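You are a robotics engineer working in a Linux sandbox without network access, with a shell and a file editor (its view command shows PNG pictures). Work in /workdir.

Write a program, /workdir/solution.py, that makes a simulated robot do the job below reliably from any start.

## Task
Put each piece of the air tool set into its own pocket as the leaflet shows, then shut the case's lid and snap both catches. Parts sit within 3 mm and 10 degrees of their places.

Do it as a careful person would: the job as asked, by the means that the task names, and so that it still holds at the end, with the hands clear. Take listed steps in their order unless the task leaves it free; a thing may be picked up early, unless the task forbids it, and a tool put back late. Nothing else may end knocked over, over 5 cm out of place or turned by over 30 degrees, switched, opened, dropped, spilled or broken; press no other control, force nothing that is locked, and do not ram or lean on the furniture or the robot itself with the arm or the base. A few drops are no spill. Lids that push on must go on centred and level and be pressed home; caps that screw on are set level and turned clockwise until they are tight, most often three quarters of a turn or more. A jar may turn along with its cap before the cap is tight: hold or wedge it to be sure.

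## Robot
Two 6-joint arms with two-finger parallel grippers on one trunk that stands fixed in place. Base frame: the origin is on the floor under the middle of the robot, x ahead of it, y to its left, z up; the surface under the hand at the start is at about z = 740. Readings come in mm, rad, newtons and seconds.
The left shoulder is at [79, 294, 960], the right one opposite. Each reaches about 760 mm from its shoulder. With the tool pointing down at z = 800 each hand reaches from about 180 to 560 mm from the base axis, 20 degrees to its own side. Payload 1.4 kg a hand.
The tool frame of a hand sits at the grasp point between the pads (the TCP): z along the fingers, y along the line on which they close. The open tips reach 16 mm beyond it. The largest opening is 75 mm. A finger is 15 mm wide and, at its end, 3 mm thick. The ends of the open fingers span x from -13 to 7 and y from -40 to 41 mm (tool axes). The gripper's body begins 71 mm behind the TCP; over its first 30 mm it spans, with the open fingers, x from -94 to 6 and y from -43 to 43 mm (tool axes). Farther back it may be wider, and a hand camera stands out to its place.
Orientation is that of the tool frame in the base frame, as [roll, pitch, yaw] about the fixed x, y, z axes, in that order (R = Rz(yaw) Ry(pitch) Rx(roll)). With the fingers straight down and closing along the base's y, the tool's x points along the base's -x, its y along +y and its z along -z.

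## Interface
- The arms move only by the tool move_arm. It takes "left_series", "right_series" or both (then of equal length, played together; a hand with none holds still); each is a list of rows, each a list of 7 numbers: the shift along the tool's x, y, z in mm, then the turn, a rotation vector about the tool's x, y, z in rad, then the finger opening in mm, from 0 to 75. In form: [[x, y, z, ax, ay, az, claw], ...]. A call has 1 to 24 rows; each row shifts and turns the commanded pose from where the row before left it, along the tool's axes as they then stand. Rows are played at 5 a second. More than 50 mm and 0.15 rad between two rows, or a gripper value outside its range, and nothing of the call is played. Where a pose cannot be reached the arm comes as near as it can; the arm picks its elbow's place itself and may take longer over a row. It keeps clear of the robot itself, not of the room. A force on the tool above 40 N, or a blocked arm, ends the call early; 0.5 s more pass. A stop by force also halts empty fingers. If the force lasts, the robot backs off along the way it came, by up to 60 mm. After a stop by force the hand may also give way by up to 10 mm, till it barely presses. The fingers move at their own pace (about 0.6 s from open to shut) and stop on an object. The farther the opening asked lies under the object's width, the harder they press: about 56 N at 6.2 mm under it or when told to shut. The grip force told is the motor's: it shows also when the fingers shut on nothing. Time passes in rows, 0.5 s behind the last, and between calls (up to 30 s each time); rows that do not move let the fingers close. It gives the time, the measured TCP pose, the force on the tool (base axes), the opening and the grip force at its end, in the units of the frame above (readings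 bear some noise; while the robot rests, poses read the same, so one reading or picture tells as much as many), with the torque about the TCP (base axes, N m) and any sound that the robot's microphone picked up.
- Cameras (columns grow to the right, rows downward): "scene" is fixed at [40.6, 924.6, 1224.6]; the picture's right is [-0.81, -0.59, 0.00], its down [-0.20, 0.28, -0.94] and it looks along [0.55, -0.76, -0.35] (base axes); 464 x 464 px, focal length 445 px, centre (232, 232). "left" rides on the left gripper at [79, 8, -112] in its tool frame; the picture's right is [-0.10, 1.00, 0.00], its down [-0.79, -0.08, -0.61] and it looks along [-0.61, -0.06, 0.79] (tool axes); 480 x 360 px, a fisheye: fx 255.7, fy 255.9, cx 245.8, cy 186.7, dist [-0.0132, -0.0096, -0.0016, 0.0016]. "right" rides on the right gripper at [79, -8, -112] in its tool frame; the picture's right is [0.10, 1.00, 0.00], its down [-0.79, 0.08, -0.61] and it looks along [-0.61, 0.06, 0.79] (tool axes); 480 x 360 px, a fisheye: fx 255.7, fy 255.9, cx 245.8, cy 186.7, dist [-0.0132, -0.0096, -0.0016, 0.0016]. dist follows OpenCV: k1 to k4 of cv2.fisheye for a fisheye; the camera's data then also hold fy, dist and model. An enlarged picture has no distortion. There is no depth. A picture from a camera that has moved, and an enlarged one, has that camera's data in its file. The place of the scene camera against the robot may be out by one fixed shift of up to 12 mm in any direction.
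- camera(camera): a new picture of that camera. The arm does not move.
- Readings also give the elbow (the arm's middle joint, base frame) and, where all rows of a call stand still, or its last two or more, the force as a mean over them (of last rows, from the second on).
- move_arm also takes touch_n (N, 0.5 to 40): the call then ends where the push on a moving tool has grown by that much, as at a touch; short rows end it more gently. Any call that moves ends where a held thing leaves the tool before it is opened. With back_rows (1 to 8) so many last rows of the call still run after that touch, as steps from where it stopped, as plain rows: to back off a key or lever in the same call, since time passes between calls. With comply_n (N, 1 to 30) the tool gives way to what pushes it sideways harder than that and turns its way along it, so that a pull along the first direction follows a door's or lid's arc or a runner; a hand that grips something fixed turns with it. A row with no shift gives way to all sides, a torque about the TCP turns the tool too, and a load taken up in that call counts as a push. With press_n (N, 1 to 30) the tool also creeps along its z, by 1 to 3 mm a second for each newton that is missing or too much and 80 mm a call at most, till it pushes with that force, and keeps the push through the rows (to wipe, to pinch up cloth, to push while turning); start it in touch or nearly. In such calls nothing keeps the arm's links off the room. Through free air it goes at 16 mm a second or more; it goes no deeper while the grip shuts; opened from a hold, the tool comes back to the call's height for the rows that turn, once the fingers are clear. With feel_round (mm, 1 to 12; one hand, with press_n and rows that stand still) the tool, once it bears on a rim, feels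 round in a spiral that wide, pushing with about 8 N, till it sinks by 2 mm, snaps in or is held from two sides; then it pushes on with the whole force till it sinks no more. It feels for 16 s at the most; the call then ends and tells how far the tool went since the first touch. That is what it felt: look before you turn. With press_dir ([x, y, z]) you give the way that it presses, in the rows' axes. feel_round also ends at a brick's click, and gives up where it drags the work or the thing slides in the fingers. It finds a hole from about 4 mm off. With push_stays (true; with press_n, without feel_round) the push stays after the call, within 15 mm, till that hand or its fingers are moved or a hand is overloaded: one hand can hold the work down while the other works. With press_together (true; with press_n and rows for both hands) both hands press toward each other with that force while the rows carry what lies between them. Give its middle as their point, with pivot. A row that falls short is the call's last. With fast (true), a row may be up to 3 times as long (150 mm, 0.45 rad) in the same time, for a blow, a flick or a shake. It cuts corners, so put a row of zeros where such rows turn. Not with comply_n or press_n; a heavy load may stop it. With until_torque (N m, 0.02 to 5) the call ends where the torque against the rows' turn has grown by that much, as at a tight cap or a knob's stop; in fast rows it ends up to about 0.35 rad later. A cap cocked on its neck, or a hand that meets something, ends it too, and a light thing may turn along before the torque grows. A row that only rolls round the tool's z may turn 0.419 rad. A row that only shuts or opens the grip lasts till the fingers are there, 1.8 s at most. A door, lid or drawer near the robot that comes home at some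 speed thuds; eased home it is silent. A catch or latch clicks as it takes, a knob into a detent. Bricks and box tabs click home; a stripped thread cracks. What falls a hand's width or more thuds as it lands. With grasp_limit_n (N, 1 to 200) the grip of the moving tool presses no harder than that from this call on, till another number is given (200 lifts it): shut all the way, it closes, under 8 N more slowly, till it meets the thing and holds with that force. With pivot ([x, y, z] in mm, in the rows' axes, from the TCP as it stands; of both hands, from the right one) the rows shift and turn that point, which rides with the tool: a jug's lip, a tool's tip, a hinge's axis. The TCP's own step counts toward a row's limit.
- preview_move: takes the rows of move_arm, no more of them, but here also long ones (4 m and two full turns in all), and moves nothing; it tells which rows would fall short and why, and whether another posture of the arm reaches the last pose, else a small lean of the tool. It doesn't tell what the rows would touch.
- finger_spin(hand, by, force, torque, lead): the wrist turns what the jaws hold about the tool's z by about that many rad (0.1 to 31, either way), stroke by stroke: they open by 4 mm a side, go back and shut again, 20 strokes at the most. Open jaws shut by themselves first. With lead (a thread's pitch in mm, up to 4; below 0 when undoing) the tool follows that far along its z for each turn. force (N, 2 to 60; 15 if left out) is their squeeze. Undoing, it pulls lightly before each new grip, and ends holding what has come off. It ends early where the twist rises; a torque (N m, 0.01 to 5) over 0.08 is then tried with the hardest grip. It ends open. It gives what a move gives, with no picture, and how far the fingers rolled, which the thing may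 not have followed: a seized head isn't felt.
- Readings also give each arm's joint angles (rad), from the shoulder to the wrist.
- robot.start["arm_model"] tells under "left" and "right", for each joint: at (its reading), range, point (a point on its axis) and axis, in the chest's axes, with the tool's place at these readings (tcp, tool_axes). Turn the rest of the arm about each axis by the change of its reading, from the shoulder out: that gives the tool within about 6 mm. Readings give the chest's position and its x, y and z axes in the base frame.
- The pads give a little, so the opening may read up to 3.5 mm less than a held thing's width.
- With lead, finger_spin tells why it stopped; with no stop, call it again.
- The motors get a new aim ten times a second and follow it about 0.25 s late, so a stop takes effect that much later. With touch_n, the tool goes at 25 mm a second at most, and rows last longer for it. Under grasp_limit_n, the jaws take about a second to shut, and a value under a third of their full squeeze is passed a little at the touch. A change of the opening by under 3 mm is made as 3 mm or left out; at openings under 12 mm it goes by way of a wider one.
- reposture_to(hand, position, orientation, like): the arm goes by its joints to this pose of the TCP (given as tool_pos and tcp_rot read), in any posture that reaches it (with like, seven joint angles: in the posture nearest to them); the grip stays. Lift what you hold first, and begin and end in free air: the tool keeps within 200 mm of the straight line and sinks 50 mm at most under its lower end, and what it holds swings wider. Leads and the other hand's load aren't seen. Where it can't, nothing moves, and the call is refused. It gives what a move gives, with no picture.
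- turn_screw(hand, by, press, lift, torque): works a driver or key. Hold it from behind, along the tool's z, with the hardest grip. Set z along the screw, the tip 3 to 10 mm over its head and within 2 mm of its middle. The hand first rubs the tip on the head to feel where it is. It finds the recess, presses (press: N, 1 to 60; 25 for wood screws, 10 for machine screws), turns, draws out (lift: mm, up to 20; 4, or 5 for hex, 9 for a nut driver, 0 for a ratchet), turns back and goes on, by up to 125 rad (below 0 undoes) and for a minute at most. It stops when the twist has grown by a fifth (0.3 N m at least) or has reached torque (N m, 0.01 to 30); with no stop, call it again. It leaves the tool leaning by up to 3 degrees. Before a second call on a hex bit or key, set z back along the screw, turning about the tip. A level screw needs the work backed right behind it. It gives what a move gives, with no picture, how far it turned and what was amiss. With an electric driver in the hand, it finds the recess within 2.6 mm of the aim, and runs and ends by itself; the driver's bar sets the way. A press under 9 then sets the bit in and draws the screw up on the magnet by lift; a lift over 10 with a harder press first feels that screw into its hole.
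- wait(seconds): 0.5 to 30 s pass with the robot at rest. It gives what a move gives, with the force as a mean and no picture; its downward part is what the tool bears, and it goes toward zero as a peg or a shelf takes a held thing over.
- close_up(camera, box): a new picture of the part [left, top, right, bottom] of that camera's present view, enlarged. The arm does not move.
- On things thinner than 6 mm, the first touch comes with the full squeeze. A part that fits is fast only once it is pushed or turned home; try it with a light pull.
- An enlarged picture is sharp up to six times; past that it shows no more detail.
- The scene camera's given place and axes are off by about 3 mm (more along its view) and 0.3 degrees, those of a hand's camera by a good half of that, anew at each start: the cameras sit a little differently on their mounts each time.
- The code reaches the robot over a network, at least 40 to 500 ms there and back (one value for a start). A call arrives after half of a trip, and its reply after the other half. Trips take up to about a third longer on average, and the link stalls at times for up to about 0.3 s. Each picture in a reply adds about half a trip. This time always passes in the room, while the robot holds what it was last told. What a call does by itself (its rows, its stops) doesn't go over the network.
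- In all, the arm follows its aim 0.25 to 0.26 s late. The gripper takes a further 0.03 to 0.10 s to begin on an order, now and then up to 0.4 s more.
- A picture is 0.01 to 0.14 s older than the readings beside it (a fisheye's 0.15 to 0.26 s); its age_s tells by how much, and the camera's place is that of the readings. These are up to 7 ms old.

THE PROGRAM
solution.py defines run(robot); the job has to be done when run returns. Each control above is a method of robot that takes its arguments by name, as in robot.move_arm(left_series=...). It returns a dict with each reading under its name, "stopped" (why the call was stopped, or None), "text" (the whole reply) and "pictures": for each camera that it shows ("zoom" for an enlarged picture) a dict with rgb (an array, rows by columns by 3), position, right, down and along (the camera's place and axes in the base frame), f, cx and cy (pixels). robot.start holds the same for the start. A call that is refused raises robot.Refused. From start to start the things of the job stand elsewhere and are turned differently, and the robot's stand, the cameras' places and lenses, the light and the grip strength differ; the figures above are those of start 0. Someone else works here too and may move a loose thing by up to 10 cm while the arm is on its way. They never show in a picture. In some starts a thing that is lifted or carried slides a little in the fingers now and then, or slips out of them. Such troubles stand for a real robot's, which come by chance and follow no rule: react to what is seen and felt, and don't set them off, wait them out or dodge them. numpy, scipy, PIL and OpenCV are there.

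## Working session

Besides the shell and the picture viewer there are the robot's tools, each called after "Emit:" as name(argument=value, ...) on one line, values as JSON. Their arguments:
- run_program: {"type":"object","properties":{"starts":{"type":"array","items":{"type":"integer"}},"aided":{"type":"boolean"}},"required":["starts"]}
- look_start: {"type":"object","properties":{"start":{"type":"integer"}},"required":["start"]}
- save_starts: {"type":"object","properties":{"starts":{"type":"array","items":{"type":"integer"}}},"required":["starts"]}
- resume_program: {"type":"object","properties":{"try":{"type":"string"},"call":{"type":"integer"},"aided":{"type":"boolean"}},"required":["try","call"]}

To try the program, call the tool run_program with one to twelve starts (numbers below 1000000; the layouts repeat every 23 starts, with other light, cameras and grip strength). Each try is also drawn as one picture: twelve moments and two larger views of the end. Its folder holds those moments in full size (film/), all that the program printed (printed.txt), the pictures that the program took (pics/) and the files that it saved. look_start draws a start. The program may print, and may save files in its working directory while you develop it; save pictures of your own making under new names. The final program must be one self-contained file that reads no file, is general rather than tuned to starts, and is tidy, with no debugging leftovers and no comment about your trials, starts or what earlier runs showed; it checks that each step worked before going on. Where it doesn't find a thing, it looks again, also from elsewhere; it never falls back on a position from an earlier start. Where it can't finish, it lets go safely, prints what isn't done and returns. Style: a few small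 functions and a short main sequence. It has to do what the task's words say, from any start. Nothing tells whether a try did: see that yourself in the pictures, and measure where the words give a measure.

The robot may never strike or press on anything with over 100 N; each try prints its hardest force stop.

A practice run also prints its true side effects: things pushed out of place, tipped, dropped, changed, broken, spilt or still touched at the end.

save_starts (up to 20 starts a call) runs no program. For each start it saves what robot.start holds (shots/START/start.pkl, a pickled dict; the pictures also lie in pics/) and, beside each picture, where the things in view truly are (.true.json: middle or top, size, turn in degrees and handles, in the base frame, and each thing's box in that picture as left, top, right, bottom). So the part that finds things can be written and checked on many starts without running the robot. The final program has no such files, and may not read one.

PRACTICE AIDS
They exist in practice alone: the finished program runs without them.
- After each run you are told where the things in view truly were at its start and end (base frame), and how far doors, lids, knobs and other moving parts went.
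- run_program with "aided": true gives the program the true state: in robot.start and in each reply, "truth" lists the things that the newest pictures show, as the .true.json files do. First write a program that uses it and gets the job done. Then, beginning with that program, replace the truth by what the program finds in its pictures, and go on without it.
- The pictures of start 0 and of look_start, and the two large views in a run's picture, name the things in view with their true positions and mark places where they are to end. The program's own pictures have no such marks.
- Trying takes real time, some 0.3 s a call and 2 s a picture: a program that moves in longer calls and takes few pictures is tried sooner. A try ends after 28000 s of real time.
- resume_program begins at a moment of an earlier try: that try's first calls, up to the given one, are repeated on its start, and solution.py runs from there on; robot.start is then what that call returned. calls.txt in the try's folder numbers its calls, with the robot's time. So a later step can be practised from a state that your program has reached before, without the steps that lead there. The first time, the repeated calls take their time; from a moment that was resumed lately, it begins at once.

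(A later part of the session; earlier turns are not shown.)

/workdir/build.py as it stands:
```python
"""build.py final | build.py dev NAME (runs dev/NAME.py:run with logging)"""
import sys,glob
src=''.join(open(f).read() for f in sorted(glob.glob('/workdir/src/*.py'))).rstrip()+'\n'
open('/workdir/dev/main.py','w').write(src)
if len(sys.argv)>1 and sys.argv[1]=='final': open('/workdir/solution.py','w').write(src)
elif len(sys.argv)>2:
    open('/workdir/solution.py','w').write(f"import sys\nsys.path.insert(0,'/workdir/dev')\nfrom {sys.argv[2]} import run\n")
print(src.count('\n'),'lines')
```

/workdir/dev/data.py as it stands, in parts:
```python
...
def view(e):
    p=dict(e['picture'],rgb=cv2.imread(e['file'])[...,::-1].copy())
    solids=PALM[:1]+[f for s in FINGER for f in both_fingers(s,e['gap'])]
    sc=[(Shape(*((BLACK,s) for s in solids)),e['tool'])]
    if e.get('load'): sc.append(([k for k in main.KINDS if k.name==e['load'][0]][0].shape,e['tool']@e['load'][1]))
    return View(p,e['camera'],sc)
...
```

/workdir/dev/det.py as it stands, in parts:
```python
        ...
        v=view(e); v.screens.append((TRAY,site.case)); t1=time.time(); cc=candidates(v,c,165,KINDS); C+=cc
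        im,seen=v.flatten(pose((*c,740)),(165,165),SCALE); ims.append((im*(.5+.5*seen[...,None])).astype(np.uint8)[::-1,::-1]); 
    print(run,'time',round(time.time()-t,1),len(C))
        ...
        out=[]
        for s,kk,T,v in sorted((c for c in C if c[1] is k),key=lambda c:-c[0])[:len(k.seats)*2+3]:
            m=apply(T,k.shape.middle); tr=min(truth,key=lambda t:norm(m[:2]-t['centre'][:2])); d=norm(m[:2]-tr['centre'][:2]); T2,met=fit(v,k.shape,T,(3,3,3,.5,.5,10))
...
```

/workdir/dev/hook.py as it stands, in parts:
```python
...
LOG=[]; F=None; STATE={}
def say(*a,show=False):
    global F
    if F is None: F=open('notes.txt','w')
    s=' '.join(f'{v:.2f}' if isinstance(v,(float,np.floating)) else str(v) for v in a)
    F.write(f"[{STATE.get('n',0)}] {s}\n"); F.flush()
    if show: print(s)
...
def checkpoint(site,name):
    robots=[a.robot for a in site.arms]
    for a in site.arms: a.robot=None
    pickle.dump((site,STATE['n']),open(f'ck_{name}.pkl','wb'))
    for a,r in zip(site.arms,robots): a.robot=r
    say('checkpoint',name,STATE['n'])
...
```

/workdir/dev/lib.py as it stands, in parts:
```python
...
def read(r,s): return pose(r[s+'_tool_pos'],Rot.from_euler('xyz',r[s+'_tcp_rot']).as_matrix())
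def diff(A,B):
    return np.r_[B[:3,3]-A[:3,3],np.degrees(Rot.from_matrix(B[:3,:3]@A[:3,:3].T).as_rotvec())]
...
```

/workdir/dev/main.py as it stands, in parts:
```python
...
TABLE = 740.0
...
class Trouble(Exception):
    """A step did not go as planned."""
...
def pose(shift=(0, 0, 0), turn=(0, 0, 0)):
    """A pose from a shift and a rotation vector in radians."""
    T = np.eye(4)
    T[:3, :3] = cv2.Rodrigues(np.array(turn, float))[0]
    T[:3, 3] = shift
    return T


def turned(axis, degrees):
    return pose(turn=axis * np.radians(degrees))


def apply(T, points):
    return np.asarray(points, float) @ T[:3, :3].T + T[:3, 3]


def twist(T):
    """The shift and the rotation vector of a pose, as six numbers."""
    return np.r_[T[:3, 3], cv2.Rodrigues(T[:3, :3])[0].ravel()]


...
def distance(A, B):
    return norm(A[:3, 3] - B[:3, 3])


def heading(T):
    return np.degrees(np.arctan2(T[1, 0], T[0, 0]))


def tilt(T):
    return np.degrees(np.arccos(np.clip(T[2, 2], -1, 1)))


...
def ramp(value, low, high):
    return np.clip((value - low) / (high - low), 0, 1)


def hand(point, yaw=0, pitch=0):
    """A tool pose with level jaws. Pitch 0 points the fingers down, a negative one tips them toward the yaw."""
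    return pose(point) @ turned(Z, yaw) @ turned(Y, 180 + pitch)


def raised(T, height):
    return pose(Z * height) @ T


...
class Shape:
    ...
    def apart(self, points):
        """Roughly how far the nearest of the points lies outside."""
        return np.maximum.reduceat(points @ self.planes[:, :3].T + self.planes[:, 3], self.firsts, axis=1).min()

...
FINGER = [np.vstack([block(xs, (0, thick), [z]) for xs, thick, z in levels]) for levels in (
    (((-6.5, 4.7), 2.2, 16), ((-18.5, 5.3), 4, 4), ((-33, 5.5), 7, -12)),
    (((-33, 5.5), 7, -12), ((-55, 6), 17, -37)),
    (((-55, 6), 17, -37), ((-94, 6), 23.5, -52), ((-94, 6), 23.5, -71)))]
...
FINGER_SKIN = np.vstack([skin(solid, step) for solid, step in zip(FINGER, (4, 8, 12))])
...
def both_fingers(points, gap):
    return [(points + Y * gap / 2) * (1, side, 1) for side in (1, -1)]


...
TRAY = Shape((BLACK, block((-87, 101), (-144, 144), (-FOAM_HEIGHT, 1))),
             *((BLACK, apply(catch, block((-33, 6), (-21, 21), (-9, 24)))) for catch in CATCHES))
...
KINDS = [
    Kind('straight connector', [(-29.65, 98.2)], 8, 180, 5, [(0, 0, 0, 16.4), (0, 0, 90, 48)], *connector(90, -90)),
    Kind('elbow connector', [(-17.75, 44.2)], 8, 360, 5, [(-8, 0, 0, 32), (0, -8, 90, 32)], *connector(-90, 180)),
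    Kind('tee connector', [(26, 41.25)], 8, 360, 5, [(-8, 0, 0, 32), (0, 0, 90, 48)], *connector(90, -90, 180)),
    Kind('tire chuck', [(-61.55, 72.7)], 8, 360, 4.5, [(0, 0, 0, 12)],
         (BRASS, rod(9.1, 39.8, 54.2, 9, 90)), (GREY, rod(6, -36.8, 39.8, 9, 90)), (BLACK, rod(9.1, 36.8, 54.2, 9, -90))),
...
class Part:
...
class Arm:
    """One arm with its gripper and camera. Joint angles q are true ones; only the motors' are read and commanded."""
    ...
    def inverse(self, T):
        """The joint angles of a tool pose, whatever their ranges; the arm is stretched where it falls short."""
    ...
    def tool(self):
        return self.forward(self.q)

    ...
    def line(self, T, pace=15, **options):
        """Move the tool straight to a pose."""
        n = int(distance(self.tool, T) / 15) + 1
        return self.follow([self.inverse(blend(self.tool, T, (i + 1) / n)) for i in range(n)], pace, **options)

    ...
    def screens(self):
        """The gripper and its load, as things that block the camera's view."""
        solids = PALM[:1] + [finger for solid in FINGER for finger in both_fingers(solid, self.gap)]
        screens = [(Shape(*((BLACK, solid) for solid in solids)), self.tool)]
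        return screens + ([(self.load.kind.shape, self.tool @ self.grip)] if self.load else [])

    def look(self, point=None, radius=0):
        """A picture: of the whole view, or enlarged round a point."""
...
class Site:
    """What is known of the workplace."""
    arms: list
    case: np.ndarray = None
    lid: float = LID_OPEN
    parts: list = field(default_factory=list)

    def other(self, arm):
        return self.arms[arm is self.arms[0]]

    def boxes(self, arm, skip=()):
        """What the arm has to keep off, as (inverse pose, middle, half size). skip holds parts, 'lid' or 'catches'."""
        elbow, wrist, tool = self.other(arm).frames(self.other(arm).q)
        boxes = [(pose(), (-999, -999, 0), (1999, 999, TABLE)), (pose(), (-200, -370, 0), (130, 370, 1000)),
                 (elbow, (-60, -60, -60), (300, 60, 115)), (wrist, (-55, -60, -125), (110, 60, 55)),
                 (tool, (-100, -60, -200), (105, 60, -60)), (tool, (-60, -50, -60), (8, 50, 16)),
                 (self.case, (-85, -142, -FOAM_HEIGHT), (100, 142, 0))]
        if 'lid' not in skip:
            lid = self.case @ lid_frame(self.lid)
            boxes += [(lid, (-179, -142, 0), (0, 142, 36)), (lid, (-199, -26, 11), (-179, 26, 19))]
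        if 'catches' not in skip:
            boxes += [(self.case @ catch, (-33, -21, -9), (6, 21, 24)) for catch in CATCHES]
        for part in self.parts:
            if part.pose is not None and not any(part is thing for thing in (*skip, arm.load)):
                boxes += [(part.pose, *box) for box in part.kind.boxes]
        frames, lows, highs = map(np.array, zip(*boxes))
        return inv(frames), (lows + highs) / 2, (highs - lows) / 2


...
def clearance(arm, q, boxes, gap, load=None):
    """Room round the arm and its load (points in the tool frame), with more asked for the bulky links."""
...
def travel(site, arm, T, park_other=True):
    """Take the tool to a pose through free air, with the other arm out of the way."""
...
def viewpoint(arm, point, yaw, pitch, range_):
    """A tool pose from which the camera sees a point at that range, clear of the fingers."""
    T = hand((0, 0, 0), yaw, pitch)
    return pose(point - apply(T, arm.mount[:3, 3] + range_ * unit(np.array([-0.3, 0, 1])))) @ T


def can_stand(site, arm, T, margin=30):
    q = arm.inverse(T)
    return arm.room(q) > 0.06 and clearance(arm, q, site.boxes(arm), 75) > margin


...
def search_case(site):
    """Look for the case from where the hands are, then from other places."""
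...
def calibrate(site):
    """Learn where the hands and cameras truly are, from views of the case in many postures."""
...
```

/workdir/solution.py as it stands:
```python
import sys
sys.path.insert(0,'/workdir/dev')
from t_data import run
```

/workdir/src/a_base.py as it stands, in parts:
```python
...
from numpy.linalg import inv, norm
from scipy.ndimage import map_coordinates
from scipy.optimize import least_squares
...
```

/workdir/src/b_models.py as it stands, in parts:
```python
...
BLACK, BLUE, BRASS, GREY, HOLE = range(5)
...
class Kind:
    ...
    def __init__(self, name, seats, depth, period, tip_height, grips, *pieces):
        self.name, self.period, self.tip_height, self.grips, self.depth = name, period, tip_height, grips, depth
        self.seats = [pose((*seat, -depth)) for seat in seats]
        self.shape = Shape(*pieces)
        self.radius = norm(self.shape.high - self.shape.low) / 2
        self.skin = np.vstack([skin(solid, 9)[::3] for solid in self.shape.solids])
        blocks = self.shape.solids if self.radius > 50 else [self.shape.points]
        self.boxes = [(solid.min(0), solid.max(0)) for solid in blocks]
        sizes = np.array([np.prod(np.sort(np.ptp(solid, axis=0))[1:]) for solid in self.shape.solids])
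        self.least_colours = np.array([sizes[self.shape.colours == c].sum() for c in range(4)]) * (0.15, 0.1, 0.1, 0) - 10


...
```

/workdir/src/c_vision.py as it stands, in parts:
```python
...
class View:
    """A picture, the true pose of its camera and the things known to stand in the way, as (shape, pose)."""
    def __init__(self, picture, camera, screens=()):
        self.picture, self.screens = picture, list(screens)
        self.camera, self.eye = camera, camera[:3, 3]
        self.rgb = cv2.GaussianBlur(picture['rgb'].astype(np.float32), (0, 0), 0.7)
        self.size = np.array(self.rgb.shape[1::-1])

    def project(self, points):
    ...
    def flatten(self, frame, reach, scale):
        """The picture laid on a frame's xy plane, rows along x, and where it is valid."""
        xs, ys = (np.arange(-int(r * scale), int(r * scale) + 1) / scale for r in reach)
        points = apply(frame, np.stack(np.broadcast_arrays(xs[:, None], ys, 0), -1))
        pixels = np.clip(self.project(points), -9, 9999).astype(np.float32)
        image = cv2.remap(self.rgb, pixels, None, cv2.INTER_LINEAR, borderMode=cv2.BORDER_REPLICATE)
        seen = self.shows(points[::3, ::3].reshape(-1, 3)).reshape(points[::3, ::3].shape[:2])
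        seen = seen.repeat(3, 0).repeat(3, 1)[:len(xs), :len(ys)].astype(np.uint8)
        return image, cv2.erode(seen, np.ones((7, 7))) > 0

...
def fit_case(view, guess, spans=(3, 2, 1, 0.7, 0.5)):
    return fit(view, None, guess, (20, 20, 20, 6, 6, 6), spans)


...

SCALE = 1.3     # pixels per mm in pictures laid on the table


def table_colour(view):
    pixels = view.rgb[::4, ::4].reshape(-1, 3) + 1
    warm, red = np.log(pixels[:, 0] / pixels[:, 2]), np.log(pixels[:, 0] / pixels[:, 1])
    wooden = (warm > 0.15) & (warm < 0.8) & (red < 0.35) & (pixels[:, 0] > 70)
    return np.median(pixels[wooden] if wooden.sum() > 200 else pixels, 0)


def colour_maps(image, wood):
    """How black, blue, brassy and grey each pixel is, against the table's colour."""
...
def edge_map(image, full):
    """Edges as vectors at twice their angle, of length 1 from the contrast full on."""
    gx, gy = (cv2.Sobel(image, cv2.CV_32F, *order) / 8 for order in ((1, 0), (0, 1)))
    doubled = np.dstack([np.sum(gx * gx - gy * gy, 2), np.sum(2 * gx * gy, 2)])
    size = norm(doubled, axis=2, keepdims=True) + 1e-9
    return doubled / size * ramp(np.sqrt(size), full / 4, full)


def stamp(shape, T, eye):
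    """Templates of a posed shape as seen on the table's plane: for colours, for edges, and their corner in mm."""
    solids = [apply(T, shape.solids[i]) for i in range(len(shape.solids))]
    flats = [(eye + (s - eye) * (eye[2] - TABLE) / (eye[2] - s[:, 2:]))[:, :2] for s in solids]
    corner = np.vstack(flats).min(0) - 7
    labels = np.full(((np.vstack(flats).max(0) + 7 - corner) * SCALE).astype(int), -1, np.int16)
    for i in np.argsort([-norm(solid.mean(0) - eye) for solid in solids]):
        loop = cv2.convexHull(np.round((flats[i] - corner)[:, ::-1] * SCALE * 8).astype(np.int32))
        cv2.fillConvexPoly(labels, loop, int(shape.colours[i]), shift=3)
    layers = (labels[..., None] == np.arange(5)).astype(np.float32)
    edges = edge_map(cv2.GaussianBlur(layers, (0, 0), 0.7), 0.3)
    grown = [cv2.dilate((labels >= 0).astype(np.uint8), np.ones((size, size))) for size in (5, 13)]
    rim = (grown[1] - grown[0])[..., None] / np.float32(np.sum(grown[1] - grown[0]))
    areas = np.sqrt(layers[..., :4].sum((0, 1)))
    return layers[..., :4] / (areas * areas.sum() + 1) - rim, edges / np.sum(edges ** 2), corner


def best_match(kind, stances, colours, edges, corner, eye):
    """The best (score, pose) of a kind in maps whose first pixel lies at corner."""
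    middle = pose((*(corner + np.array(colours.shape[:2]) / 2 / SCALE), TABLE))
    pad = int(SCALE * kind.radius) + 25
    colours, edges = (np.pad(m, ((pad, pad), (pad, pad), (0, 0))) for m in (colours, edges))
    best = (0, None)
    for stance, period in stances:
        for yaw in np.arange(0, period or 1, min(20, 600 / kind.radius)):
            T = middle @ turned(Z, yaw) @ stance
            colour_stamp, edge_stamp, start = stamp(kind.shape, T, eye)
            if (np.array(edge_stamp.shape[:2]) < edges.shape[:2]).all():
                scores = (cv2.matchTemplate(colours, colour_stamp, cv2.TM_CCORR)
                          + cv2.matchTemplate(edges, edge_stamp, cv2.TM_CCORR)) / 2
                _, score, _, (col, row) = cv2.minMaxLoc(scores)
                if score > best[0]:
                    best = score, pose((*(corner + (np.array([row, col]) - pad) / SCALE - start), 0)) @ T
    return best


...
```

View /workdir/tmp/a.png

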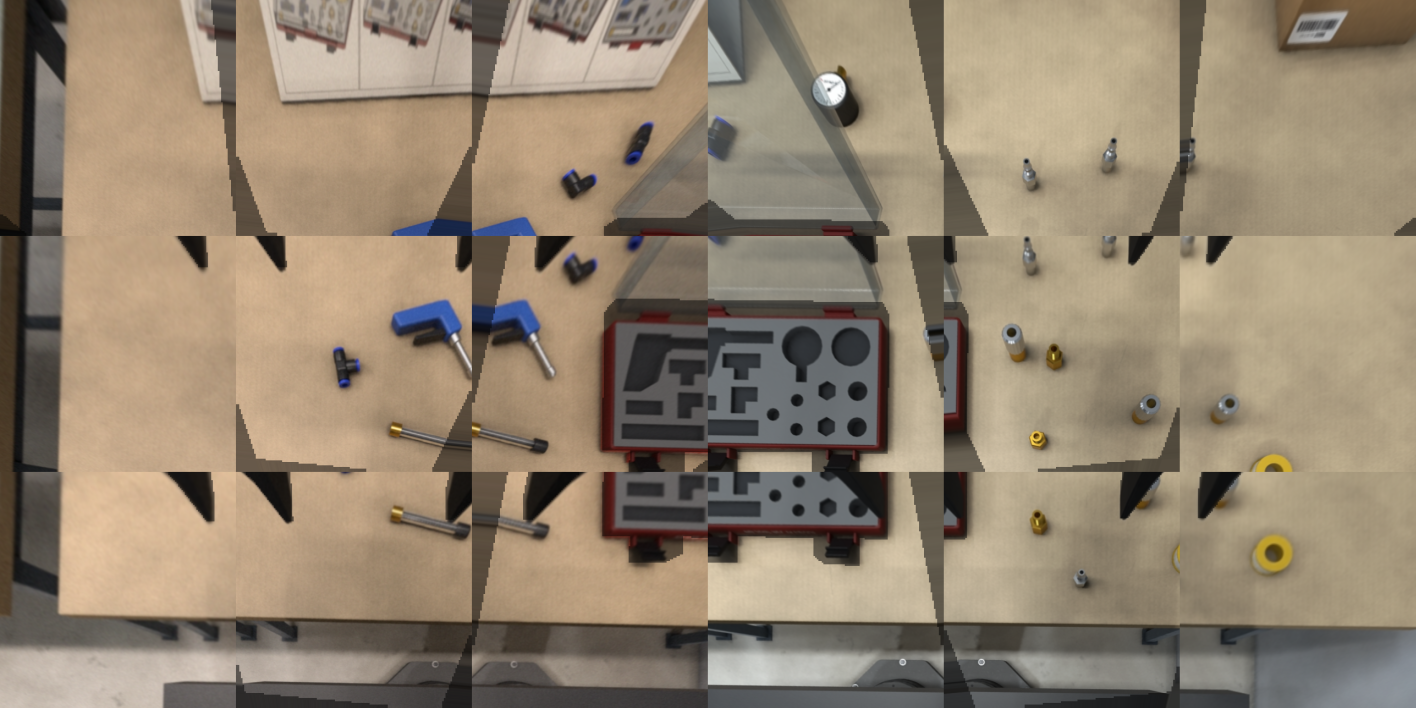

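```bash
cd /workdir && python3 - <<'E'
s=open('src/b_models.py').read()
a=s.index("        self.least_colours"); b=s.index("\n",a)
s=s[:a]+"        self.areas = np.array([sizes[self.shape.colours == colour].sum() for colour in (BLACK, BLUE, BRASS)])"+s[b:]
open('src/b_models.py','w').write(s)
s=open('src/c_vision.py').read()
a=s.index("def best_match(")
s=s[:a]+'''def best_match(kind, stances, maps, corner, spot, eye):
    """The best (score, pose) of a kind near a spot, in maps whose first pixel lies at corner."""
    best, play = (0, None), 0.6 * kind.radius + 8
    for stance, period in stances:
        for yaw in np.arange(0, period or 1, min(20, 650 / kind.radius)):
            T = pose(Z * TABLE) @ turned(Z, yaw) @ stance
            middle = apply(T, kind.shape.middle)
            T[:2, 3] += eye[:2] + (spot - eye[:2]) * (eye[2] - middle[2]) / (eye[2] - TABLE) - middle[:2]
            *stamps, start = stamp(kind.shape, T, eye)
            first = np.maximum((start - play - corner) * SCALE, 0).astype(int)
            last = first + stamps[0].shape[:2] + int(2 * play * SCALE)
            windows = [m[first[0]:last[0], first[1]:last[1]] for m in maps]
            if (np.array(windows[0].shape[:2]) > stamps[0].shape[:2]).all():
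                scores = sum(cv2.matchTemplate(w, s, cv2.TM_CCORR) for w, s in zip(windows, stamps)) / 2
                _, score, _, (col, row) = cv2.minMaxLoc(scores)
                if score > best[0]:
                    best = score, pose((*(corner + (first + (row, col)) / SCALE - start), 0)) @ T
    return best


def likely_spots(kind, amounts):
    """Peaks, as indices, where black, blue, brass and edges lie together in enough amounts for a kind."""
    sigma = 0.65 * kind.radius
    near = cv2.GaussianBlur(amounts, (0, 0), sigma * SCALE / 4) * 2 * np.pi * sigma ** 2
    needs = np.r_[kind.areas, 30 * kind.radius]
    enough = np.min(near[..., needs > 60] / needs[needs > 60], 2)
    rank = np.prod(near[..., needs > 60], 2)
    peaks = rank == cv2.dilate(rank, np.ones((int(sigma * SCALE / 4) * 2 + 1,) * 2))
    return np.argwhere(peaks & (enough > 0.07))


def candidates(view, centre, reach, kinds, fallen=False):
    """Where in a square of the table the kinds may lie, as (score, kind, pose, view)."""
    reach = int(reach * SCALE) / SCALE + 1e-6
    image, seen = view.flatten(pose((*centre[:2], TABLE)), (reach, reach), SCALE)
    maps = [np.pad(m * seen[..., None], ((60, 60), (60, 60), (0, 0)))
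            for m in (colour_maps(image, table_colour(view)), edge_map(np.log(image + 15), 0.1))]
    amounts = cv2.blur(np.dstack([maps[0][..., :3], norm(maps[1], axis=2)]), (4, 4))[::4, ::4]
    corner, found = centre[:2] - reach - 60 / SCALE, []
    for kind in kinds:
        stances = kind.stances if fallen else kind.stances[:1]
        for index in likely_spots(kind, amounts):
            score, T = best_match(kind, stances, maps, corner, corner + index * 4 / SCALE, view.eye)
            if score > 0.25:
                found.append((score, kind, T, view))
    return found

'''
s=s.replace("solids = [apply(T, shape.solids[i]) for i in range(len(shape.solids))]","solids = [apply(T, solid) for solid in shape.solids]")
open('src/c_vision.py','w').write(s)
s=open('src/b_models.py').read()
s=s.replace("        sizes = np.array([np.prod","        self.stances = [(pose(), period)]\n        sizes = np.array([np.prod")
open('src/b_models.py','w').write(s)
E
python3 build.py && sed -i 's/\[:len(k.seats)\*2+3\]/[:len(k.seats)*2+2]/' dev/det.py && python3 -m cProfile -o tmp/prof dev/det.py 013_start19 013_start16 013_start12 && python3 -c "
import pstats; pstats.Stats('/workdir/tmp/prof').sort_stats('tottime').print_stats(9)" | tail -13 | cut -c1-150
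```

```text
852 lines
013_start19 time 128.0 62
  straight 0.67/0.97:OK3 0.62/0.76:OK5 0.59/0.71:tee  0.56/0.80:tee 
  elbow co 0.80/0.88:OK4 0.63/0.87:tee  0.61/0.87:tee  0.33/0.88:tee 
  tee conn 0.72/0.90:OK5 0.71/0.91:OK5 0.59/0.68:elbo 0.48/0.69:stra
  tire chu 0.64/0.72:OK2 0.27/0.39:(307,431) 0.27/0.52:(295,464)
  blow gun 0.64/0.91:OK3
  steel ni 0.60/0.76:OK7 0.56/0.73:OK5 0.54/0.74:OK5 0.54/0.73:OK3 0.49/0.74:OK3 0.33/0.37:quic 0.30/0.45:hex  0.30/0.34:(726,108)
  tape rol 0.81/0.95:OK3 0.79/0.97:OK4 0.66/0.99:OK3
  dial gau 0.64/0.76:OK6
  hex redu 0.88/0.88:OK5 0.87/0.78:OK4 0.86/0.83:OK5 0.84/0.79:OK5 0.81/0.95:OK5 0.35/0.48:quic
  quick co 0.73/0.92:OK9 0.66/0.73:OK9 0.36/0.81:OK9 0.35/0.36:hex  0.34/0.39:hex  0.33/0.45:hex 
(708, 1416, 3)
013_start16 time 126.7 46
  straight 0.60/0.91:OK9 0.54/0.86:tee  0.53/0.80:tee  0.46/0.67:tee 
  elbow co 0.65/0.82:tee  0.64/0.66:tee  0.54/0.81:tee  0.33/0.58:stra
  tee conn 0.64/0.87:OK8 0.55/0.80:OK8 0.53/0.65:OK10 0.42/0.65:stra
  tire chu 0.48/0.47:OK6
  blow gun 0.68/0.81:OK7 0.54/0.69:OK7
  steel ni 0.67/0.88:OK6 0.56/0.77:OK5 0.55/0.82:OK5 0.53/0.74:OK11 0.37/0.29:(806,0) 0.34/0.41:quic 0.33/0.71:OK11 0.30/0.60:quic
  tape rol 0.83/0.96:OK7
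  dial gau 0.90/0.85:OK13
  hex redu 0.86/0.89:OK9 0.81/0.96:OK8 0.80/0.97:OK10 0.80/0.99:OK9 0.29/0.57:quic 0.26/0.69:quic
  quick co 0.69/0.85:OK9 0.66/0.85:OK9 0.65/0.69:OK9 0.55/0.88:OK9 0.51/0.76:OK9 0.29/0.37:hex 
(708, 1416, 3)
013_start12 time 111.6 42
  straight 0.68/0.69:OK17 0.66/0.87:tee  0.37/0.39:elbo 0.26/0.59:blow
  elbow co 0.79/0.82:OK14 0.63/0.81:tee  0.47/0.49:stra
  tee conn 0.75/0.90:OK3 0.53/0.43:elbo 0.46/0.45:stra
  tire chu 0.51/0.54:OK8 0.51/0.72:OK8 0.34/0.69:OK7
  blow gun 0.76/0.79:OK8 0.62/0.67:OK8
  steel ni 0.59/0.77:OK13 0.57/0.76:OK12 0.57/0.78:OK12 0.50/0.72:OK7 0.36/0.73:OK13 0.30/0.59:hex  0.29/0.45:hex  0.28/0.31:quic
  tape rol 0.74/0.82:OK10 0.39/0.99:OK11
  dial gau 0.73/0.84:OK16
  hex redu 0.83/0.99:OK11 0.83/0.97:OK8 0.79/0.95:OK8 0.33/0.32:thre 0.29/0.37:thre
  quick co 0.71/0.84:OK10 0.66/0.74:OK10 0.28/0.29:hex  0.27/0.35:hex  0.26/0.32:hex 
(708, 1416, 3)

   ncalls  tottime  percall  cumtime  percall filename:lineno(function)
    10950  321.349    0.029  321.349    0.029 {matchTemplate}
   137154   10.962    0.000   10.962    0.000 {method 'reduce' of 'numpy.ufunc' objects}
     5475    5.812    0.001   23.950    0.004 /workdir/dev/main.py:455(stamp)
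     3606    4.744    0.001    8.413    0.002 /workdir/dev/main.py:144(cast)
     7212    2.700    0.000    2.700    0.000 {method 'reduceat' of 'numpy.ufunc' objects}
     5529    2.683    0.000   12.179    0.002 /workdir/dev/main.py:447(edge_map)
     6069    2.463    0.000    2.463    0.000 {GaussianBlur}
    63782    2.289    0.000    2.324    0.000 /workdir/dev/main.py:38(apply)
    12646    1.498    0.000    2.639    0.000 /workdir/dev/main.py:320(project)
```

```bash
cd /workdir && python3 - <<'E'
s=open('src/c_vision.py').read()
a=s.index("def stamp("); b=s.index("def likely_spots(")
s=s[:a]+'''def picture_maps(view, frame, reach, scale):
    """The four colour maps and the two edge maps of a square on a frame's plane."""
    image, seen = view.flatten(frame, (reach, reach), scale)
    return np.dstack([colour_maps(image, view.wood), edge_map(np.log(image + 15), 0.1)]) * seen[..., None]


def stamp(shape, T, eye, scale):
    """Weights that score picture_maps for a posed shape; T and the eye are in the maps' frame."""
    solids = [apply(T, solid) for solid in shape.solids]
    labels = np.full((STAMP, STAMP), 9, np.uint8)
    for i in np.argsort([-norm(solid.mean(0) - eye) for solid in solids]):
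        flat = (eye + (solids[i] - eye) * eye[2] / (eye[2] - solids[i][:, 2:]))[:, 1::-1] * scale + STAMP // 2
        cv2.fillConvexPoly(labels, cv2.convexHull(np.round(flat * 8).astype(np.int32)), int(shape.colours[i]), shift=3)
    layers = (labels[..., None] == np.arange(5)).astype(np.float32)
    edges = edge_map(cv2.GaussianBlur(layers, (0, 0), 0.7), 0.3)
    inner, outer = (cv2.dilate(layers.max(2), np.ones((size, size))) for size in (5, 13))
    rim = (outer - inner)[..., None] / np.sum(outer - inner)
    areas = np.sqrt(np.bincount(labels.ravel())[:4], dtype=np.float32)
    return np.dstack([layers[..., :4] / (areas * areas.sum() + 1) - rim, edges / np.sum(edges ** 2)]) / 2


def match(view, shape, poses, play):
    """The best (score, pose) among poses with a common middle, each free to slide level by play."""
    middle = apply(poses[0], shape.middle)
    frame = pose(middle)
    frame[:3, :3] = np.linalg.svd((middle - view.eye)[None])[2][::-1].T
    reach = norm(shape.high - shape.low) / 2 + 0.6 * play + 8
    scale = (STAMP // 2 + 0.01) / reach
    spectrum = fft.rfft2(picture_maps(view, frame, reach, scale), axes=(0, 1))
    shifts = fft.fftfreq(STAMP) * STAMP / scale
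    allowed = np.hypot(shifts[:, None], shifts) <= play
    best = (0, poses[0])
    for T in poses:
        weights = fft.rfft2(stamp(shape, inv(frame) @ T, apply(inv(frame), view.eye), scale), axes=(0, 1))
        scores = fft.irfft2(np.sum(spectrum * weights.conj(), 2), (STAMP, STAMP)) * allowed
        if scores.max() > best[0]:
            row, col = np.unravel_index(scores.argmax(), scores.shape)
            ray = apply(frame, (shifts[row], shifts[col], 0)) - view.eye
            best = scores.max(), pose(view.eye + ray * (middle[2] - view.eye[2]) / ray[2] - middle) @ T
    return best


def resting_poses(kind, stance, period, spot, eye):
    """A kind's poses at every heading, in a stance on the table, where its middle shows at a spot of the table."""
    middle = apply(stance, kind.shape.middle)
    below = eye[:2] + (spot - eye[:2]) * (1 - middle[2] / (eye[2] - TABLE))
    return [pose((*below, TABLE)) @ turned(Z, yaw) @ pose(-middle * (1, 1, 0)) @ stance
            for yaw in np.arange(0, period or 1, min(20, 750 / kind.radius))]


'''+s[b:]
a=s.index("def likely_spots(")
s=s[:a]+'''def likely_spots(kind, amounts):
    """Peaks where black, blue, brass and edges (in cells of 3 mm) lie together in enough amounts for a kind."""
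    sigma = 0.65 * kind.radius
    needs = np.r_[kind.areas, 30 * kind.radius]
    near = (cv2.GaussianBlur(amounts, (0, 0), sigma / 3) * 2 * np.pi * sigma ** 2 / (needs + 1))[..., needs > 60]
    peaks = near.prod(2) == cv2.dilate(near.prod(2), np.ones((int(sigma / 3) * 2 + 1,) * 2))
    return np.argwhere(peaks & (near.min(2) > 0.07)) * 3


def candidates(view, centre, reach, kinds, fallen=False):
    """Where in a square of the table the kinds may lie, as (score, kind, pose, view)."""
    maps = picture_maps(view, pose((*centre[:2], TABLE)), reach, 1)
    amounts = cv2.blur(np.dstack([maps[..., :3], norm(maps[..., 4:], axis=2)]), (3, 3))[::3, ::3]
    found = []
    for kind in kinds:
        for spot in likely_spots(kind, amounts) + centre[:2] - reach:
            for stance, period in kind.stances if fallen else kind.stances[:1]:
                poses = resting_poses(kind, stance, period, spot, view.eye)
                score, T = match(view, kind.shape, poses, 0.5 * kind.radius + 6)
                if score > 0.25:
                    found.append((score, kind, T, view))
    return found

'''
s=s.replace("SCALE = 1.3     # pixels per mm in pictures laid on the table","STAMP = 105     # side of a template, in pixels")
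s=s.replace('''def table_colour(view):
    pixels = view.rgb[::4, ::4]''','''def table_colour(rgb):
    pixels = rgb[::4, ::4]''')
s=s.replace("        self.size = np.array(self.rgb.shape[1::-1])\n","        self.size, self.wood = np.array(self.rgb.shape[1::-1]), table_colour(self.rgb)\n")
s=s.replace('''        image = cv2.remap(self.rgb, pixels, None, cv2.INTER_LINEAR, borderMode=cv2.BORDER_REPLICATE)
''','''        spacing = norm(np.diff(pixels[len(xs) // 2, len(ys) // 2:][:2], axis=0))
        smooth = cv2.GaussianBlur(self.rgb, (0, 0), spacing * 0.35) if spacing > 1.8 else self.rgb
        image = cv2.remap(smooth, pixels, None, cv2.INTER_LINEAR, borderMode=cv2.BORDER_REPLICATE)
''').replace("cv2.erode(seen, np.ones((7, 7))) > 0","cv2.erode(seen, np.ones((5, 5))) > 0")
open('src/c_vision.py','w').write(s)
s=open('src/a_base.py').read()
s=s.replace("from scipy.ndimage","from scipy import fft\nfrom scipy.ndimage")
open('src/a_base.py','w').write(s)
E
sed -i 's/(165,165),SCALE/(165,165),1.3/' dev/det.py; python3 build.py && python3 -m cProfile -o tmp/prof dev/det.py 013_start19 013_start16 013_start12 && python3 -c "
import pstats; pstats.Stats('/workdir/tmp/prof').sort_stats('tottime').print_stats(9)" | tail -12 | cut -c1-150
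```

```text
864 lines
013_start19 time 22.8 62
  straight 0.68/0.97:OK3 0.64/0.76:OK4 0.57/0.71:tee  0.55/0.80:tee 
  elbow co 0.78/0.88:OK4 0.62/0.87:tee  0.62/0.87:tee  0.56/0.80:tee 
  tee conn 0.72/0.90:OK4 0.69/0.91:OK4 0.58/0.68:elbo 0.51/0.84:OK5
  tire chu 0.62/0.72:OK2
  blow gun 0.72/0.81:OK4
  steel ni 0.56/0.76:OK6 0.55/0.72:OK4 0.55/0.73:OK4 0.52/0.74:OK5 0.47/0.74:OK4 0.37/0.31:quic 0.28/0.29:hex  0.27/0.36:hex 
  tape rol 0.80/0.98:OK4 0.79/0.97:OK5 0.74/0.99:OK3
  dial gau 0.58/0.75:OK6
  hex redu 0.88/0.88:OK5 0.86/0.78:OK4 0.86/0.83:OK5 0.82/0.79:OK6 0.79/0.95:OK6 0.34/0.33:thre
  quick co 0.67/0.93:OK8 0.63/0.74:OK8 0.54/0.81:OK9 0.34/0.35:hex  0.32/0.37:hex  0.29/0.47:hex 
(708, 1416, 3)
013_start16 time 30.5 55
  straight 0.64/0.93:OK9 0.62/0.91:OK9 0.58/0.81:tee  0.57/0.86:tee 
  elbow co 0.63/0.85:tee  0.59/0.67:tee  0.56/0.81:tee  0.35/0.64:stra
  tee conn 0.63/0.87:OK8 0.61/0.65:OK10 0.59/0.80:OK8 0.42/0.65:stra
  tire chu 0.51/0.54:OK8 0.27/0.35:hex  0.26/0.28:stra
  blow gun 0.74/0.81:OK8 0.60/0.80:OK5 0.40/0.82:OK6 0.28/0.80:OK4
  steel ni 0.65/0.86:OK6 0.56/0.72:OK11 0.54/0.74:OK11 0.53/0.76:OK6 0.53/0.82:OK6 0.36/0.37:quic 0.36/0.59:quic 0.36/0.48:quic
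  tape rol 0.83/0.96:OK7
  dial gau 0.85/0.88:OK13
  hex redu 0.84/0.89:OK9 0.82/0.96:OK9 0.80/0.99:OK9 0.79/0.97:OK10 0.29/0.45:quic 0.27/0.58:quic
  quick co 0.70/0.85:OK9 0.66/0.84:OK9 0.63/0.68:OK8 0.52/0.88:OK9 0.49/0.75:OK9 0.29/0.35:hex 
(708, 1416, 3)
013_start12 time 26.1 50
  straight 0.65/0.68:OK17 0.63/0.87:tee  0.38/0.39:elbo 0.35/0.33:elbo
  elbow co 0.77/0.82:OK13 0.62/0.80:tee  0.47/0.49:stra
  tee conn 0.72/0.90:OK3 0.52/0.43:elbo 0.46/0.46:stra
  tire chu 0.55/0.54:OK10 0.55/0.72:OK9 0.36/0.70:OK7 0.26/0.21:quic
  blow gun 0.75/0.79:OK6 0.61/0.69:OK7
  steel ni 0.56/0.78:OK14 0.54/0.79:OK13 0.53/0.76:OK12 0.52/0.75:OK13 0.50/0.76:OK8 0.40/0.81:OK12 0.33/0.73:OK13 0.32/0.60:hex 
  tape rol 0.84/0.99:OK10 0.78/0.81:OK10
  dial gau 0.68/0.80:OK17
  hex redu 0.84/0.97:OK8 0.82/0.99:OK10 0.79/0.95:OK8 0.31/0.40:thre 0.28/0.31:thre 0.27/0.30:thre
  quick co 0.68/0.84:OK10 0.67/0.74:OK10 0.29/0.33:hex  0.28/0.30:hex  0.26/0.32:left 0.26/0.32:hex 
(708, 1416, 3)
   ncalls  tottime  percall  cumtime  percall filename:lineno(function)
   149857   25.329    0.000   25.329    0.000 {method 'reduce' of 'numpy.ufunc' objects}
     5554    7.675    0.001   41.121    0.007 /workdir/dev/main.py:464(stamp)
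     5354    5.285    0.001   10.746    0.002 /workdir/dev/main.py:145(cast)
     6353    4.218    0.001    4.218    0.001 {built-in method scipy.fft._pocketfft.pypocketfft.r2c}
    10708    4.024    0.000    4.024    0.000 {method 'reduceat' of 'numpy.ufunc' objects}
     6407    3.443    0.001   15.541    0.002 /workdir/dev/main.py:450(edge_map)
    75097    3.431    0.000    3.501    0.000 /workdir/dev/main.py:39(apply)
     6239    2.813    0.000    2.813    0.000 {GaussianBlur}
```

```bash
cd /workdir && python3 - <<'E'
s=open('src/c_vision.py').read()
s=s.replace('''    doubled = np.dstack([np.sum(gx * gx - gy * gy, 2), np.sum(2 * gx * gy, 2)])
    size = norm(doubled, axis=2, keepdims=True) + 1e-9
    return doubled / size * ramp(np.sqrt(size), full / 4, full)''','''    cosine, sine = (np.einsum('ijk->ij', product) for product in (gx * gx - gy * gy, 2 * gx * gy))
    size = np.hypot(cosine, sine) + 1e-9
    return np.dstack([cosine, sine]) * (ramp(np.sqrt(size), full / 4, full) / size)[..., None]''')
s=s.replace("cv2.dilate(layers.max(2), np.ones((size, size)))","cv2.dilate(np.float32(labels < 9), np.ones((size, size)))")
s=s.replace("np.sum(spectrum * weights.conj(), 2)","np.einsum('ijk,ijk->ij', spectrum, weights.conj())")
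s=s.rstrip()+'''


def overlap(a, b):
    """Whether two parts seem to lie in the same place."""
    return (a.kind.shape.apart(apply(inv(a.pose), [b.middle])) < 10
            or b.kind.shape.apart(apply(inv(b.pose), [a.middle])) < 10 or norm(a.middle - b.middle) < 25)


def identify(found, counts):
    """The parts that best explain the candidates, with no more of a kind than counts allows."""
    ranked, parts = [], []
    for score, kind, T, view in found:
        if score > 0.33:
            T, met = fit(view, kind.shape, T, (4, 4, 1, 0.5, 0.5, 10 if kind.period else 0.5))
            if met > 0.45 and score + met > 1.05:
                ranked.append(((score + met) * (kind.areas.sum() + 100) ** 0.12, Part(kind, T)))
    for _, part in sorted(ranked, key=lambda entry: -entry[0]):
        if sum(p.kind is part.kind for p in parts) < counts[part.kind] and not any(overlap(part, p) for p in parts):
            parts.append(part)
    return parts

'''
open('src/c_vision.py','w').write(s)
s=open('src/e_plan.py').read()
s=s.replace('''    parts: list = field(default_factory=list)
''','''    loose: list = field(default_factory=list)
    packed: list = field(default_factory=list)
''')
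s=s.replace('''        for part in self.parts:
            if part.pose is not None and not any(part is thing for thing in (*skip, arm.load)):
''','''        for part in self.loose + self.packed:
            if part not in skip:
''')
s=s.replace('''    def boxes(self, arm''','''    def counts(self):
        """How many of each kind are still to lie about."""
        taken = [part.kind for part in self.packed + [arm.load for arm in self.arms] if part]
        return {kind: len(kind.seats) - taken.count(kind) for kind in KINDS}

    def boxes(self, arm''')
open('src/e_plan.py','w').write(s)
E
cat > src/f_find.py <<'E'

# ---------------------------------------------------------------- finding the parts

def look_at_table(site, arm, point, radius):
    view = arm.look(np.asarray(point, float), radius)
    view.screens.append((TRAY, site.case))
    return view


def note_parts(site, parts):
    """Enter newly seen parts in place of the older entries that they supersede."""
    older = [old for old in site.loose if not any(overlap(old, new) for new in parts)]
    for kind, count in site.counts().items():
        seen = [part for part in parts if part.kind is kind]
        others = sorted((part for part in older if part.kind is kind),
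                        key=lambda old: -min([norm(old.middle - new.middle) for new in seen], default=0))
        older = [part for part in older if part not in others[max(count - len(seen), 0):]]
    site.loose = older + parts


def survey(site, aside=0, fallen=False):
    """Look over the whole table with both hand cameras; aside shifts the places looked from."""
    kinds, found = [kind for kind, count in site.counts().items() if count], []
    for arm in site.arms:
        for x, pitch, range_ in ((300, 0, 390), (505, -15, 400), (710, -30, 430)):
            target = np.array([x, (330 + aside) * arm.sign, TABLE])
            stands = (viewpoint(arm, target, 0, pitch - lean, range_) for lean in (0, 8, 16))
            travel(site, arm, next(T for T in stands if can_stand(site, arm, T)))
            for y in (110, 330, 550):
                centre = np.array([x, y * arm.sign, TABLE + 10])
                found += candidates(look_at_table(site, arm, centre, 160), centre, 165, kinds, fallen)
    site.loose = identify(found, site.counts())


def look_again(site, arm, part):
    """A close look at a loose part and its neighbours. Gives the part as it now lies, or None."""
    kinds = [kind for kind, count in site.counts().items() if count]
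    for radius in (part.kind.radius + 45, 170):
        view = look_at_table(site, arm, part.middle, radius)
        note_parts(site, identify(candidates(view, part.middle, radius, kinds, radius > 150), site.counts()))
        fresh = [p for p in site.loose if p.kind is part.kind and p is not part and norm(p.middle - part.middle) < radius]
        if part not in site.loose and fresh:
            return min(fresh, key=lambda p: norm(p.middle - part.middle))
    site.loose = [p for p in site.loose if p is not part]
    return None

E
cat > src/g_grasp.py <<'E'

# ---------------------------------------------------------------- planning a grasp

PINCH = np.array([-2.5, 0, 11])     # the spot between the fingertips that a part is held by, in the tool frame
PITCH_COSTS = {0: 0, -15: 0.3, -30: 1, 15: 1.2, -40: 2, -48: 3, 25: 3}


@dataclass(eq=False)
class Grasp:
    arm: Arm
    hold: np.ndarray    # the tool's pose in the part's frame
    width: float
    cost: float

    @property
    def opening(self):
        return min(self.width + 13, 75)


def grasps(arms, part):
    """All ways to take a part where it lies, whether or not the arms can get there."""
    kind, floor = part.kind, apply(part.pose, part.kind.shape.points)[:, 2].min()
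    for (x, y, angle, width), flip, (pitch, cost) in itertools.product(kind.grips, (90, -90), PITCH_COSTS.items()):
        jaws = part.pose @ pose((x, y, kind.tip_height)) @ turned(Z, angle)
        if abs(jaws[2, 0]) < 0.5:
            T = hand(jaws[:3, 3], heading(jaws) + flip, pitch) @ pose(-PINCH)
            T = raised(T, max(jaws[2, 3], floor + 3) - apply(T, FINGER[0])[:, 2].min())
            hold = inv(part.pose) @ T
            if kind.shape.apart(apply(hold, np.vstack(both_fingers(FINGER_SKIN[:150], width + 13)))) > 1.5:
                yield from (Grasp(arm, hold, width, cost + 6 * abs(jaws[2, 0]) + width / 100) for arm in arms)


def strain(arm, T, lift):
    """How awkward it is for an arm to go down to a pose from lift above it; infinite where it cannot."""
    low = arm.inverse(T)
    if arm.room(low) < 0.03:
        return np.inf
    room = min(arm.room(low), arm.room(arm.inverse(raised(T, lift))))
    return np.inf if room < 0.03 else 0.15 / room + max(0.9 - low[2], 0) * 4 + abs(low[5]) * 0.3 + abs(low[4] - np.pi / 2) * 0.3


def hover_height(part):
    return np.ptp(apply(part.pose, part.kind.shape.points)[:, 2]) - part.kind.tip_height + 22


def can_lower(site, part, grasp, place, margin):
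    """Whether the hand is clear of everything on its way down to the part at a place."""
    arm, T, boxes = grasp.arm, place @ grasp.hold, site.boxes(grasp.arm, (part,))
    heights = [(0, margin), (12, margin + 2), (hover_height(part), margin + 8)]
    return all(clearance(arm, arm.inverse(raised(T, up)), boxes, grasp.opening) > need for up, need in heights)


def likenesses(kind, place):
    """The poses that put a part in the same place."""
    return [place @ turned(Z, yaw) for yaw in np.arange(0, 360, kind.period or 20)]


def best_transfer(site, part, places, arms=None):
    """The easiest (grasp, place) that takes a part to one of the places, which are (extra cost, pose)."""
    options = []
    for grasp in grasps(arms or site.arms, part):
        cost = grasp.cost + strain(grasp.arm, part.pose @ grasp.hold, hover_height(part))
        if cost < np.inf:
            options += [(cost + extra + 1.5 * strain(grasp.arm, place @ grasp.hold, 40), grasp, place)
                        for extra, place in places]
    pickable = {}
    for cost, grasp, place in sorted((o for o in options if o[0] < np.inf), key=lambda option: option[0]):
        if grasp not in pickable:
            pickable[grasp] = can_lower(site, part, grasp, part.pose, 2)
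        if pickable[grasp] and can_lower(site, part, grasp, place, 0.5):
            return grasp, place
    return None


def over_pocket(site, kind, seat):
    """The poses of a part as deep in its pocket as the fingers can take it."""
    depth = min(kind.depth, kind.tip_height - 1)
    return [(0, place) for place in likenesses(kind, raised(site.case @ seat, kind.depth - depth))]

E
cat > src/h_handle.py <<'E'

# ---------------------------------------------------------------- picking up and putting down

def lower_to(arm, T, **options):
    """Go down to a pose from above it, and mend what friction left of the error."""
    stopped = arm.line(raised(T, 8), 10, **options) or arm.line(T, 3, **options)
    if not stopped and distance(arm.tool, T) > 2:
        stopped = arm.line(T, 2, **options)
    return stopped


def see_load(site, arm, radius=12, spans=(3, 2, 1.2, 0.8, 0.5)):
    """Measure how the part lies in the jaws. Gives the view."""
    part = arm.load
    part.pose = arm.tool @ arm.grip
    view = arm.look(part.middle, part.kind.radius + radius)
    bare = View(view.picture, view.camera, view.screens[:1])
    slack = (3, 3, 3, 3, 3, 5 if part.kind.period else 0.3)
    T, met = fit(bare, part.kind.shape, part.pose, slack, spans)
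    part.pose, arm.grip = T, inv(arm.tool) @ T
    return view, met


def pick(site, part, grasp):
    arm = grasp.arm
    T = part.pose @ grasp.hold
    arm.opening = grasp.opening
    arm.line(raised(T, hover_height(part) - 12), 15)
    if lower_to(arm, T, touch_n=18):
        arm.line(raised(T, hover_height(part)))
        raise Trouble(f'the fingers met something on their way to the {part.kind.name}')
    arm.jaws(0, grasp_limit_n=40)
    if abs(arm.gap - grasp.width) > 4:
        arm.jaws(grasp.opening)
        arm.line(raised(T, hover_height(part)))
        raise Trouble(f'the jaws missed the {part.kind.name}')
    site.loose.remove(part)
    arm.load, arm.grip = part, inv(arm.tool) @ part.pose
    arm.grip[1, 3] -= (arm.grip @ grasp.hold)[1, 3]
    arm.line(raised(T, 25), 10, still=1)
    see_load(site, arm)


def sight_pocket(site, arm, place):
    """See the load and the case in one picture. Gives the place (in the case's frame) as the arm has to aim at it."""
    view, _ = see_load(site, arm, 50, (2, 1.2, 0.8, 0.5))
    view.screens[1:] = [(part.kind.shape, part.pose) for part in site.packed + [arm.load]]
    case, met = fit_case(view, site.case, (5, 3, 2, 1, 0.7, 0.5))
    if met < 0.6:
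        raise Trouble('the case is not where it was')
    return case @ place


def release(arm, lift):
    arm.jaws(arm.gap + 8)
    part, arm.load = arm.load, None
    arm.line(raised(arm.tool, lift), 10, still=1)
    return part


def insert(site, arm, place, seat):
    """Set the load into its pocket."""
    place = inv(site.case) @ place
    aim = site.case @ place
    travel(site, arm, raised(aim @ inv(arm.grip), 22))
    for _ in range(3):
        aim = sight_pocket(site, arm, place)
        miss = twist(inv(aim) @ arm.load.pose)
        if norm(miss[:2]) < 3 and norm(miss[3:]) < 0.03:
            break
        arm.line(raised(aim @ inv(arm.grip), 20), 5, still=1)
    for _ in range(4):
        arm.line(aim @ inv(arm.grip), 2, still=1)
        aim = sight_pocket(site, arm, place)
        if (inv(aim) @ arm.load.pose)[2, 3] + place[2, 3] < -2:
            break
        arm.line(raised(aim @ inv(arm.grip), 16), 5, still=1)
    part = release(arm, hover_height(arm.load) + 5)
    part.seat = raised(place, seat[2, 3] - place[2, 3])
    part.pose = site.case @ part.seat
    site.packed.append(part)
    return part

E
python3 build.py && cat >> dev/hook.py <<'E'

def trace(name,fmt):
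    f=getattr(main,name)
    def g(*a,**k):
        r=f(*a,**k); fmt(r,*a,**k); return r
    setattr(main,name,g)
deg=np.degrees
def tw(T): t=main.twist(T); return np.r_[t[:3],deg(t[3:])]
_fit=main.fit
def fit(view,shape,guess,*a,**k):
    T,m=_fit(view,shape,guess,*a,**k); name=next((x.name for x in main.KINDS if x.shape is shape),'case' if shape is None else 'other')
    LOG.append(dict(kind='fit',n=STATE['n'],pic=STATE['pic'],name=name,T=T,guess=guess,met=m,caller=sys._getframe(1).f_code.co_name)); STATE['met']=float(m); return T,m
main.fit=fit
trace('see_load',lambda r,site,arm,*a,**k: say('  load pic',STATE['pic'],'met',float(r[1]),'gap',arm.gap,'grip',tw(arm.grip@STATE.get('hold',np.eye(4)))))
trace('sight_pocket',lambda r,site,arm,place: say('  pocket met',STATE['met'],'miss',tw(np.linalg.inv(r)@arm.load.pose),'depth',(np.linalg.inv(r)@arm.load.pose)[2,3]+place[2,3],'F',arm.force,'case',tw(np.linalg.inv(site.case)@r@np.linalg.inv(place))))
trace('lower_to',lambda r,arm,T,**k: say('  lowered',r,arm.tool[:3,3]-T[:3,3]))
_pick=main.pick
def pick(site,part,grasp):
    STATE['hold']=grasp.hold; T=part.pose@grasp.hold
    say('PICK',part.kind.name,grasp.arm.side,part.middle,'yaw',round(main.heading(T@main.turned(main.Z,180))),'pitch',round(main.tilt(T))-180,'w',grasp.width); return _pick(site,part,grasp)
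main.pick=pick
E
cat > dev/t_a.py <<'E'
from hook import *
from main import *
@wrap
def run(robot):
    site=Site([Arm(robot,s) for s in('left','right')])
    site.case=search_case(site)
    calibrate(site); survey(site); say([(p.kind.name[:6],p.middle[:2].round().tolist()) for p in site.loose]); checkpoint(site,'cal')
    for kind in KINDS:
        for seat in kind.seats:
            try:
                t=time.time()
                plans=[(p,best_transfer(site,p,over_pocket(site,kind,seat))) for p in site.loose if p.kind is kind]
                plans=[x for x in plans if x[1]]; say('plan',kind.name,len(plans),time.time()-t)
                if not plans: continue
                part,(grasp,place)=plans[0]; arm=grasp.arm; arm.opening=75
                travel(site,arm,raised(part.pose@grasp.hold,hover_height(part)))
                old=part; part=look_again(site,arm,part); say('  again',tw(inv(old.pose)@part.pose))
                grasp,place=best_transfer(site,part,over_pocket(site,kind,seat),[arm])
                H=raised(part.pose@grasp.hold,hover_height(part))
                if norm(tw(inv(H)@arm.tool))>15: travel(site,arm,H)
                main.pick(site,part,grasp); main.insert(site,arm,place,seat)
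                arm.jaws(75); v=arm.look(part.middle,kind.radius+45)
                T,m=main.fit(v,kind.shape,part.pose,(3,3,5,5,5,5)); v.screens+=[(p.kind.shape,p.pose) for p in site.packed]; C,m2=fit_case(v,site.case)
                say('  SEAT',float(m),float(m2),tw(inv(C@part.seat)@T))
            except Trouble as e: say('TROUBLE',e,show=True); return
    checkpoint(site,'end')
E
python3 build.py dev t_a
```

```text
1098 lines
1098 lines
```

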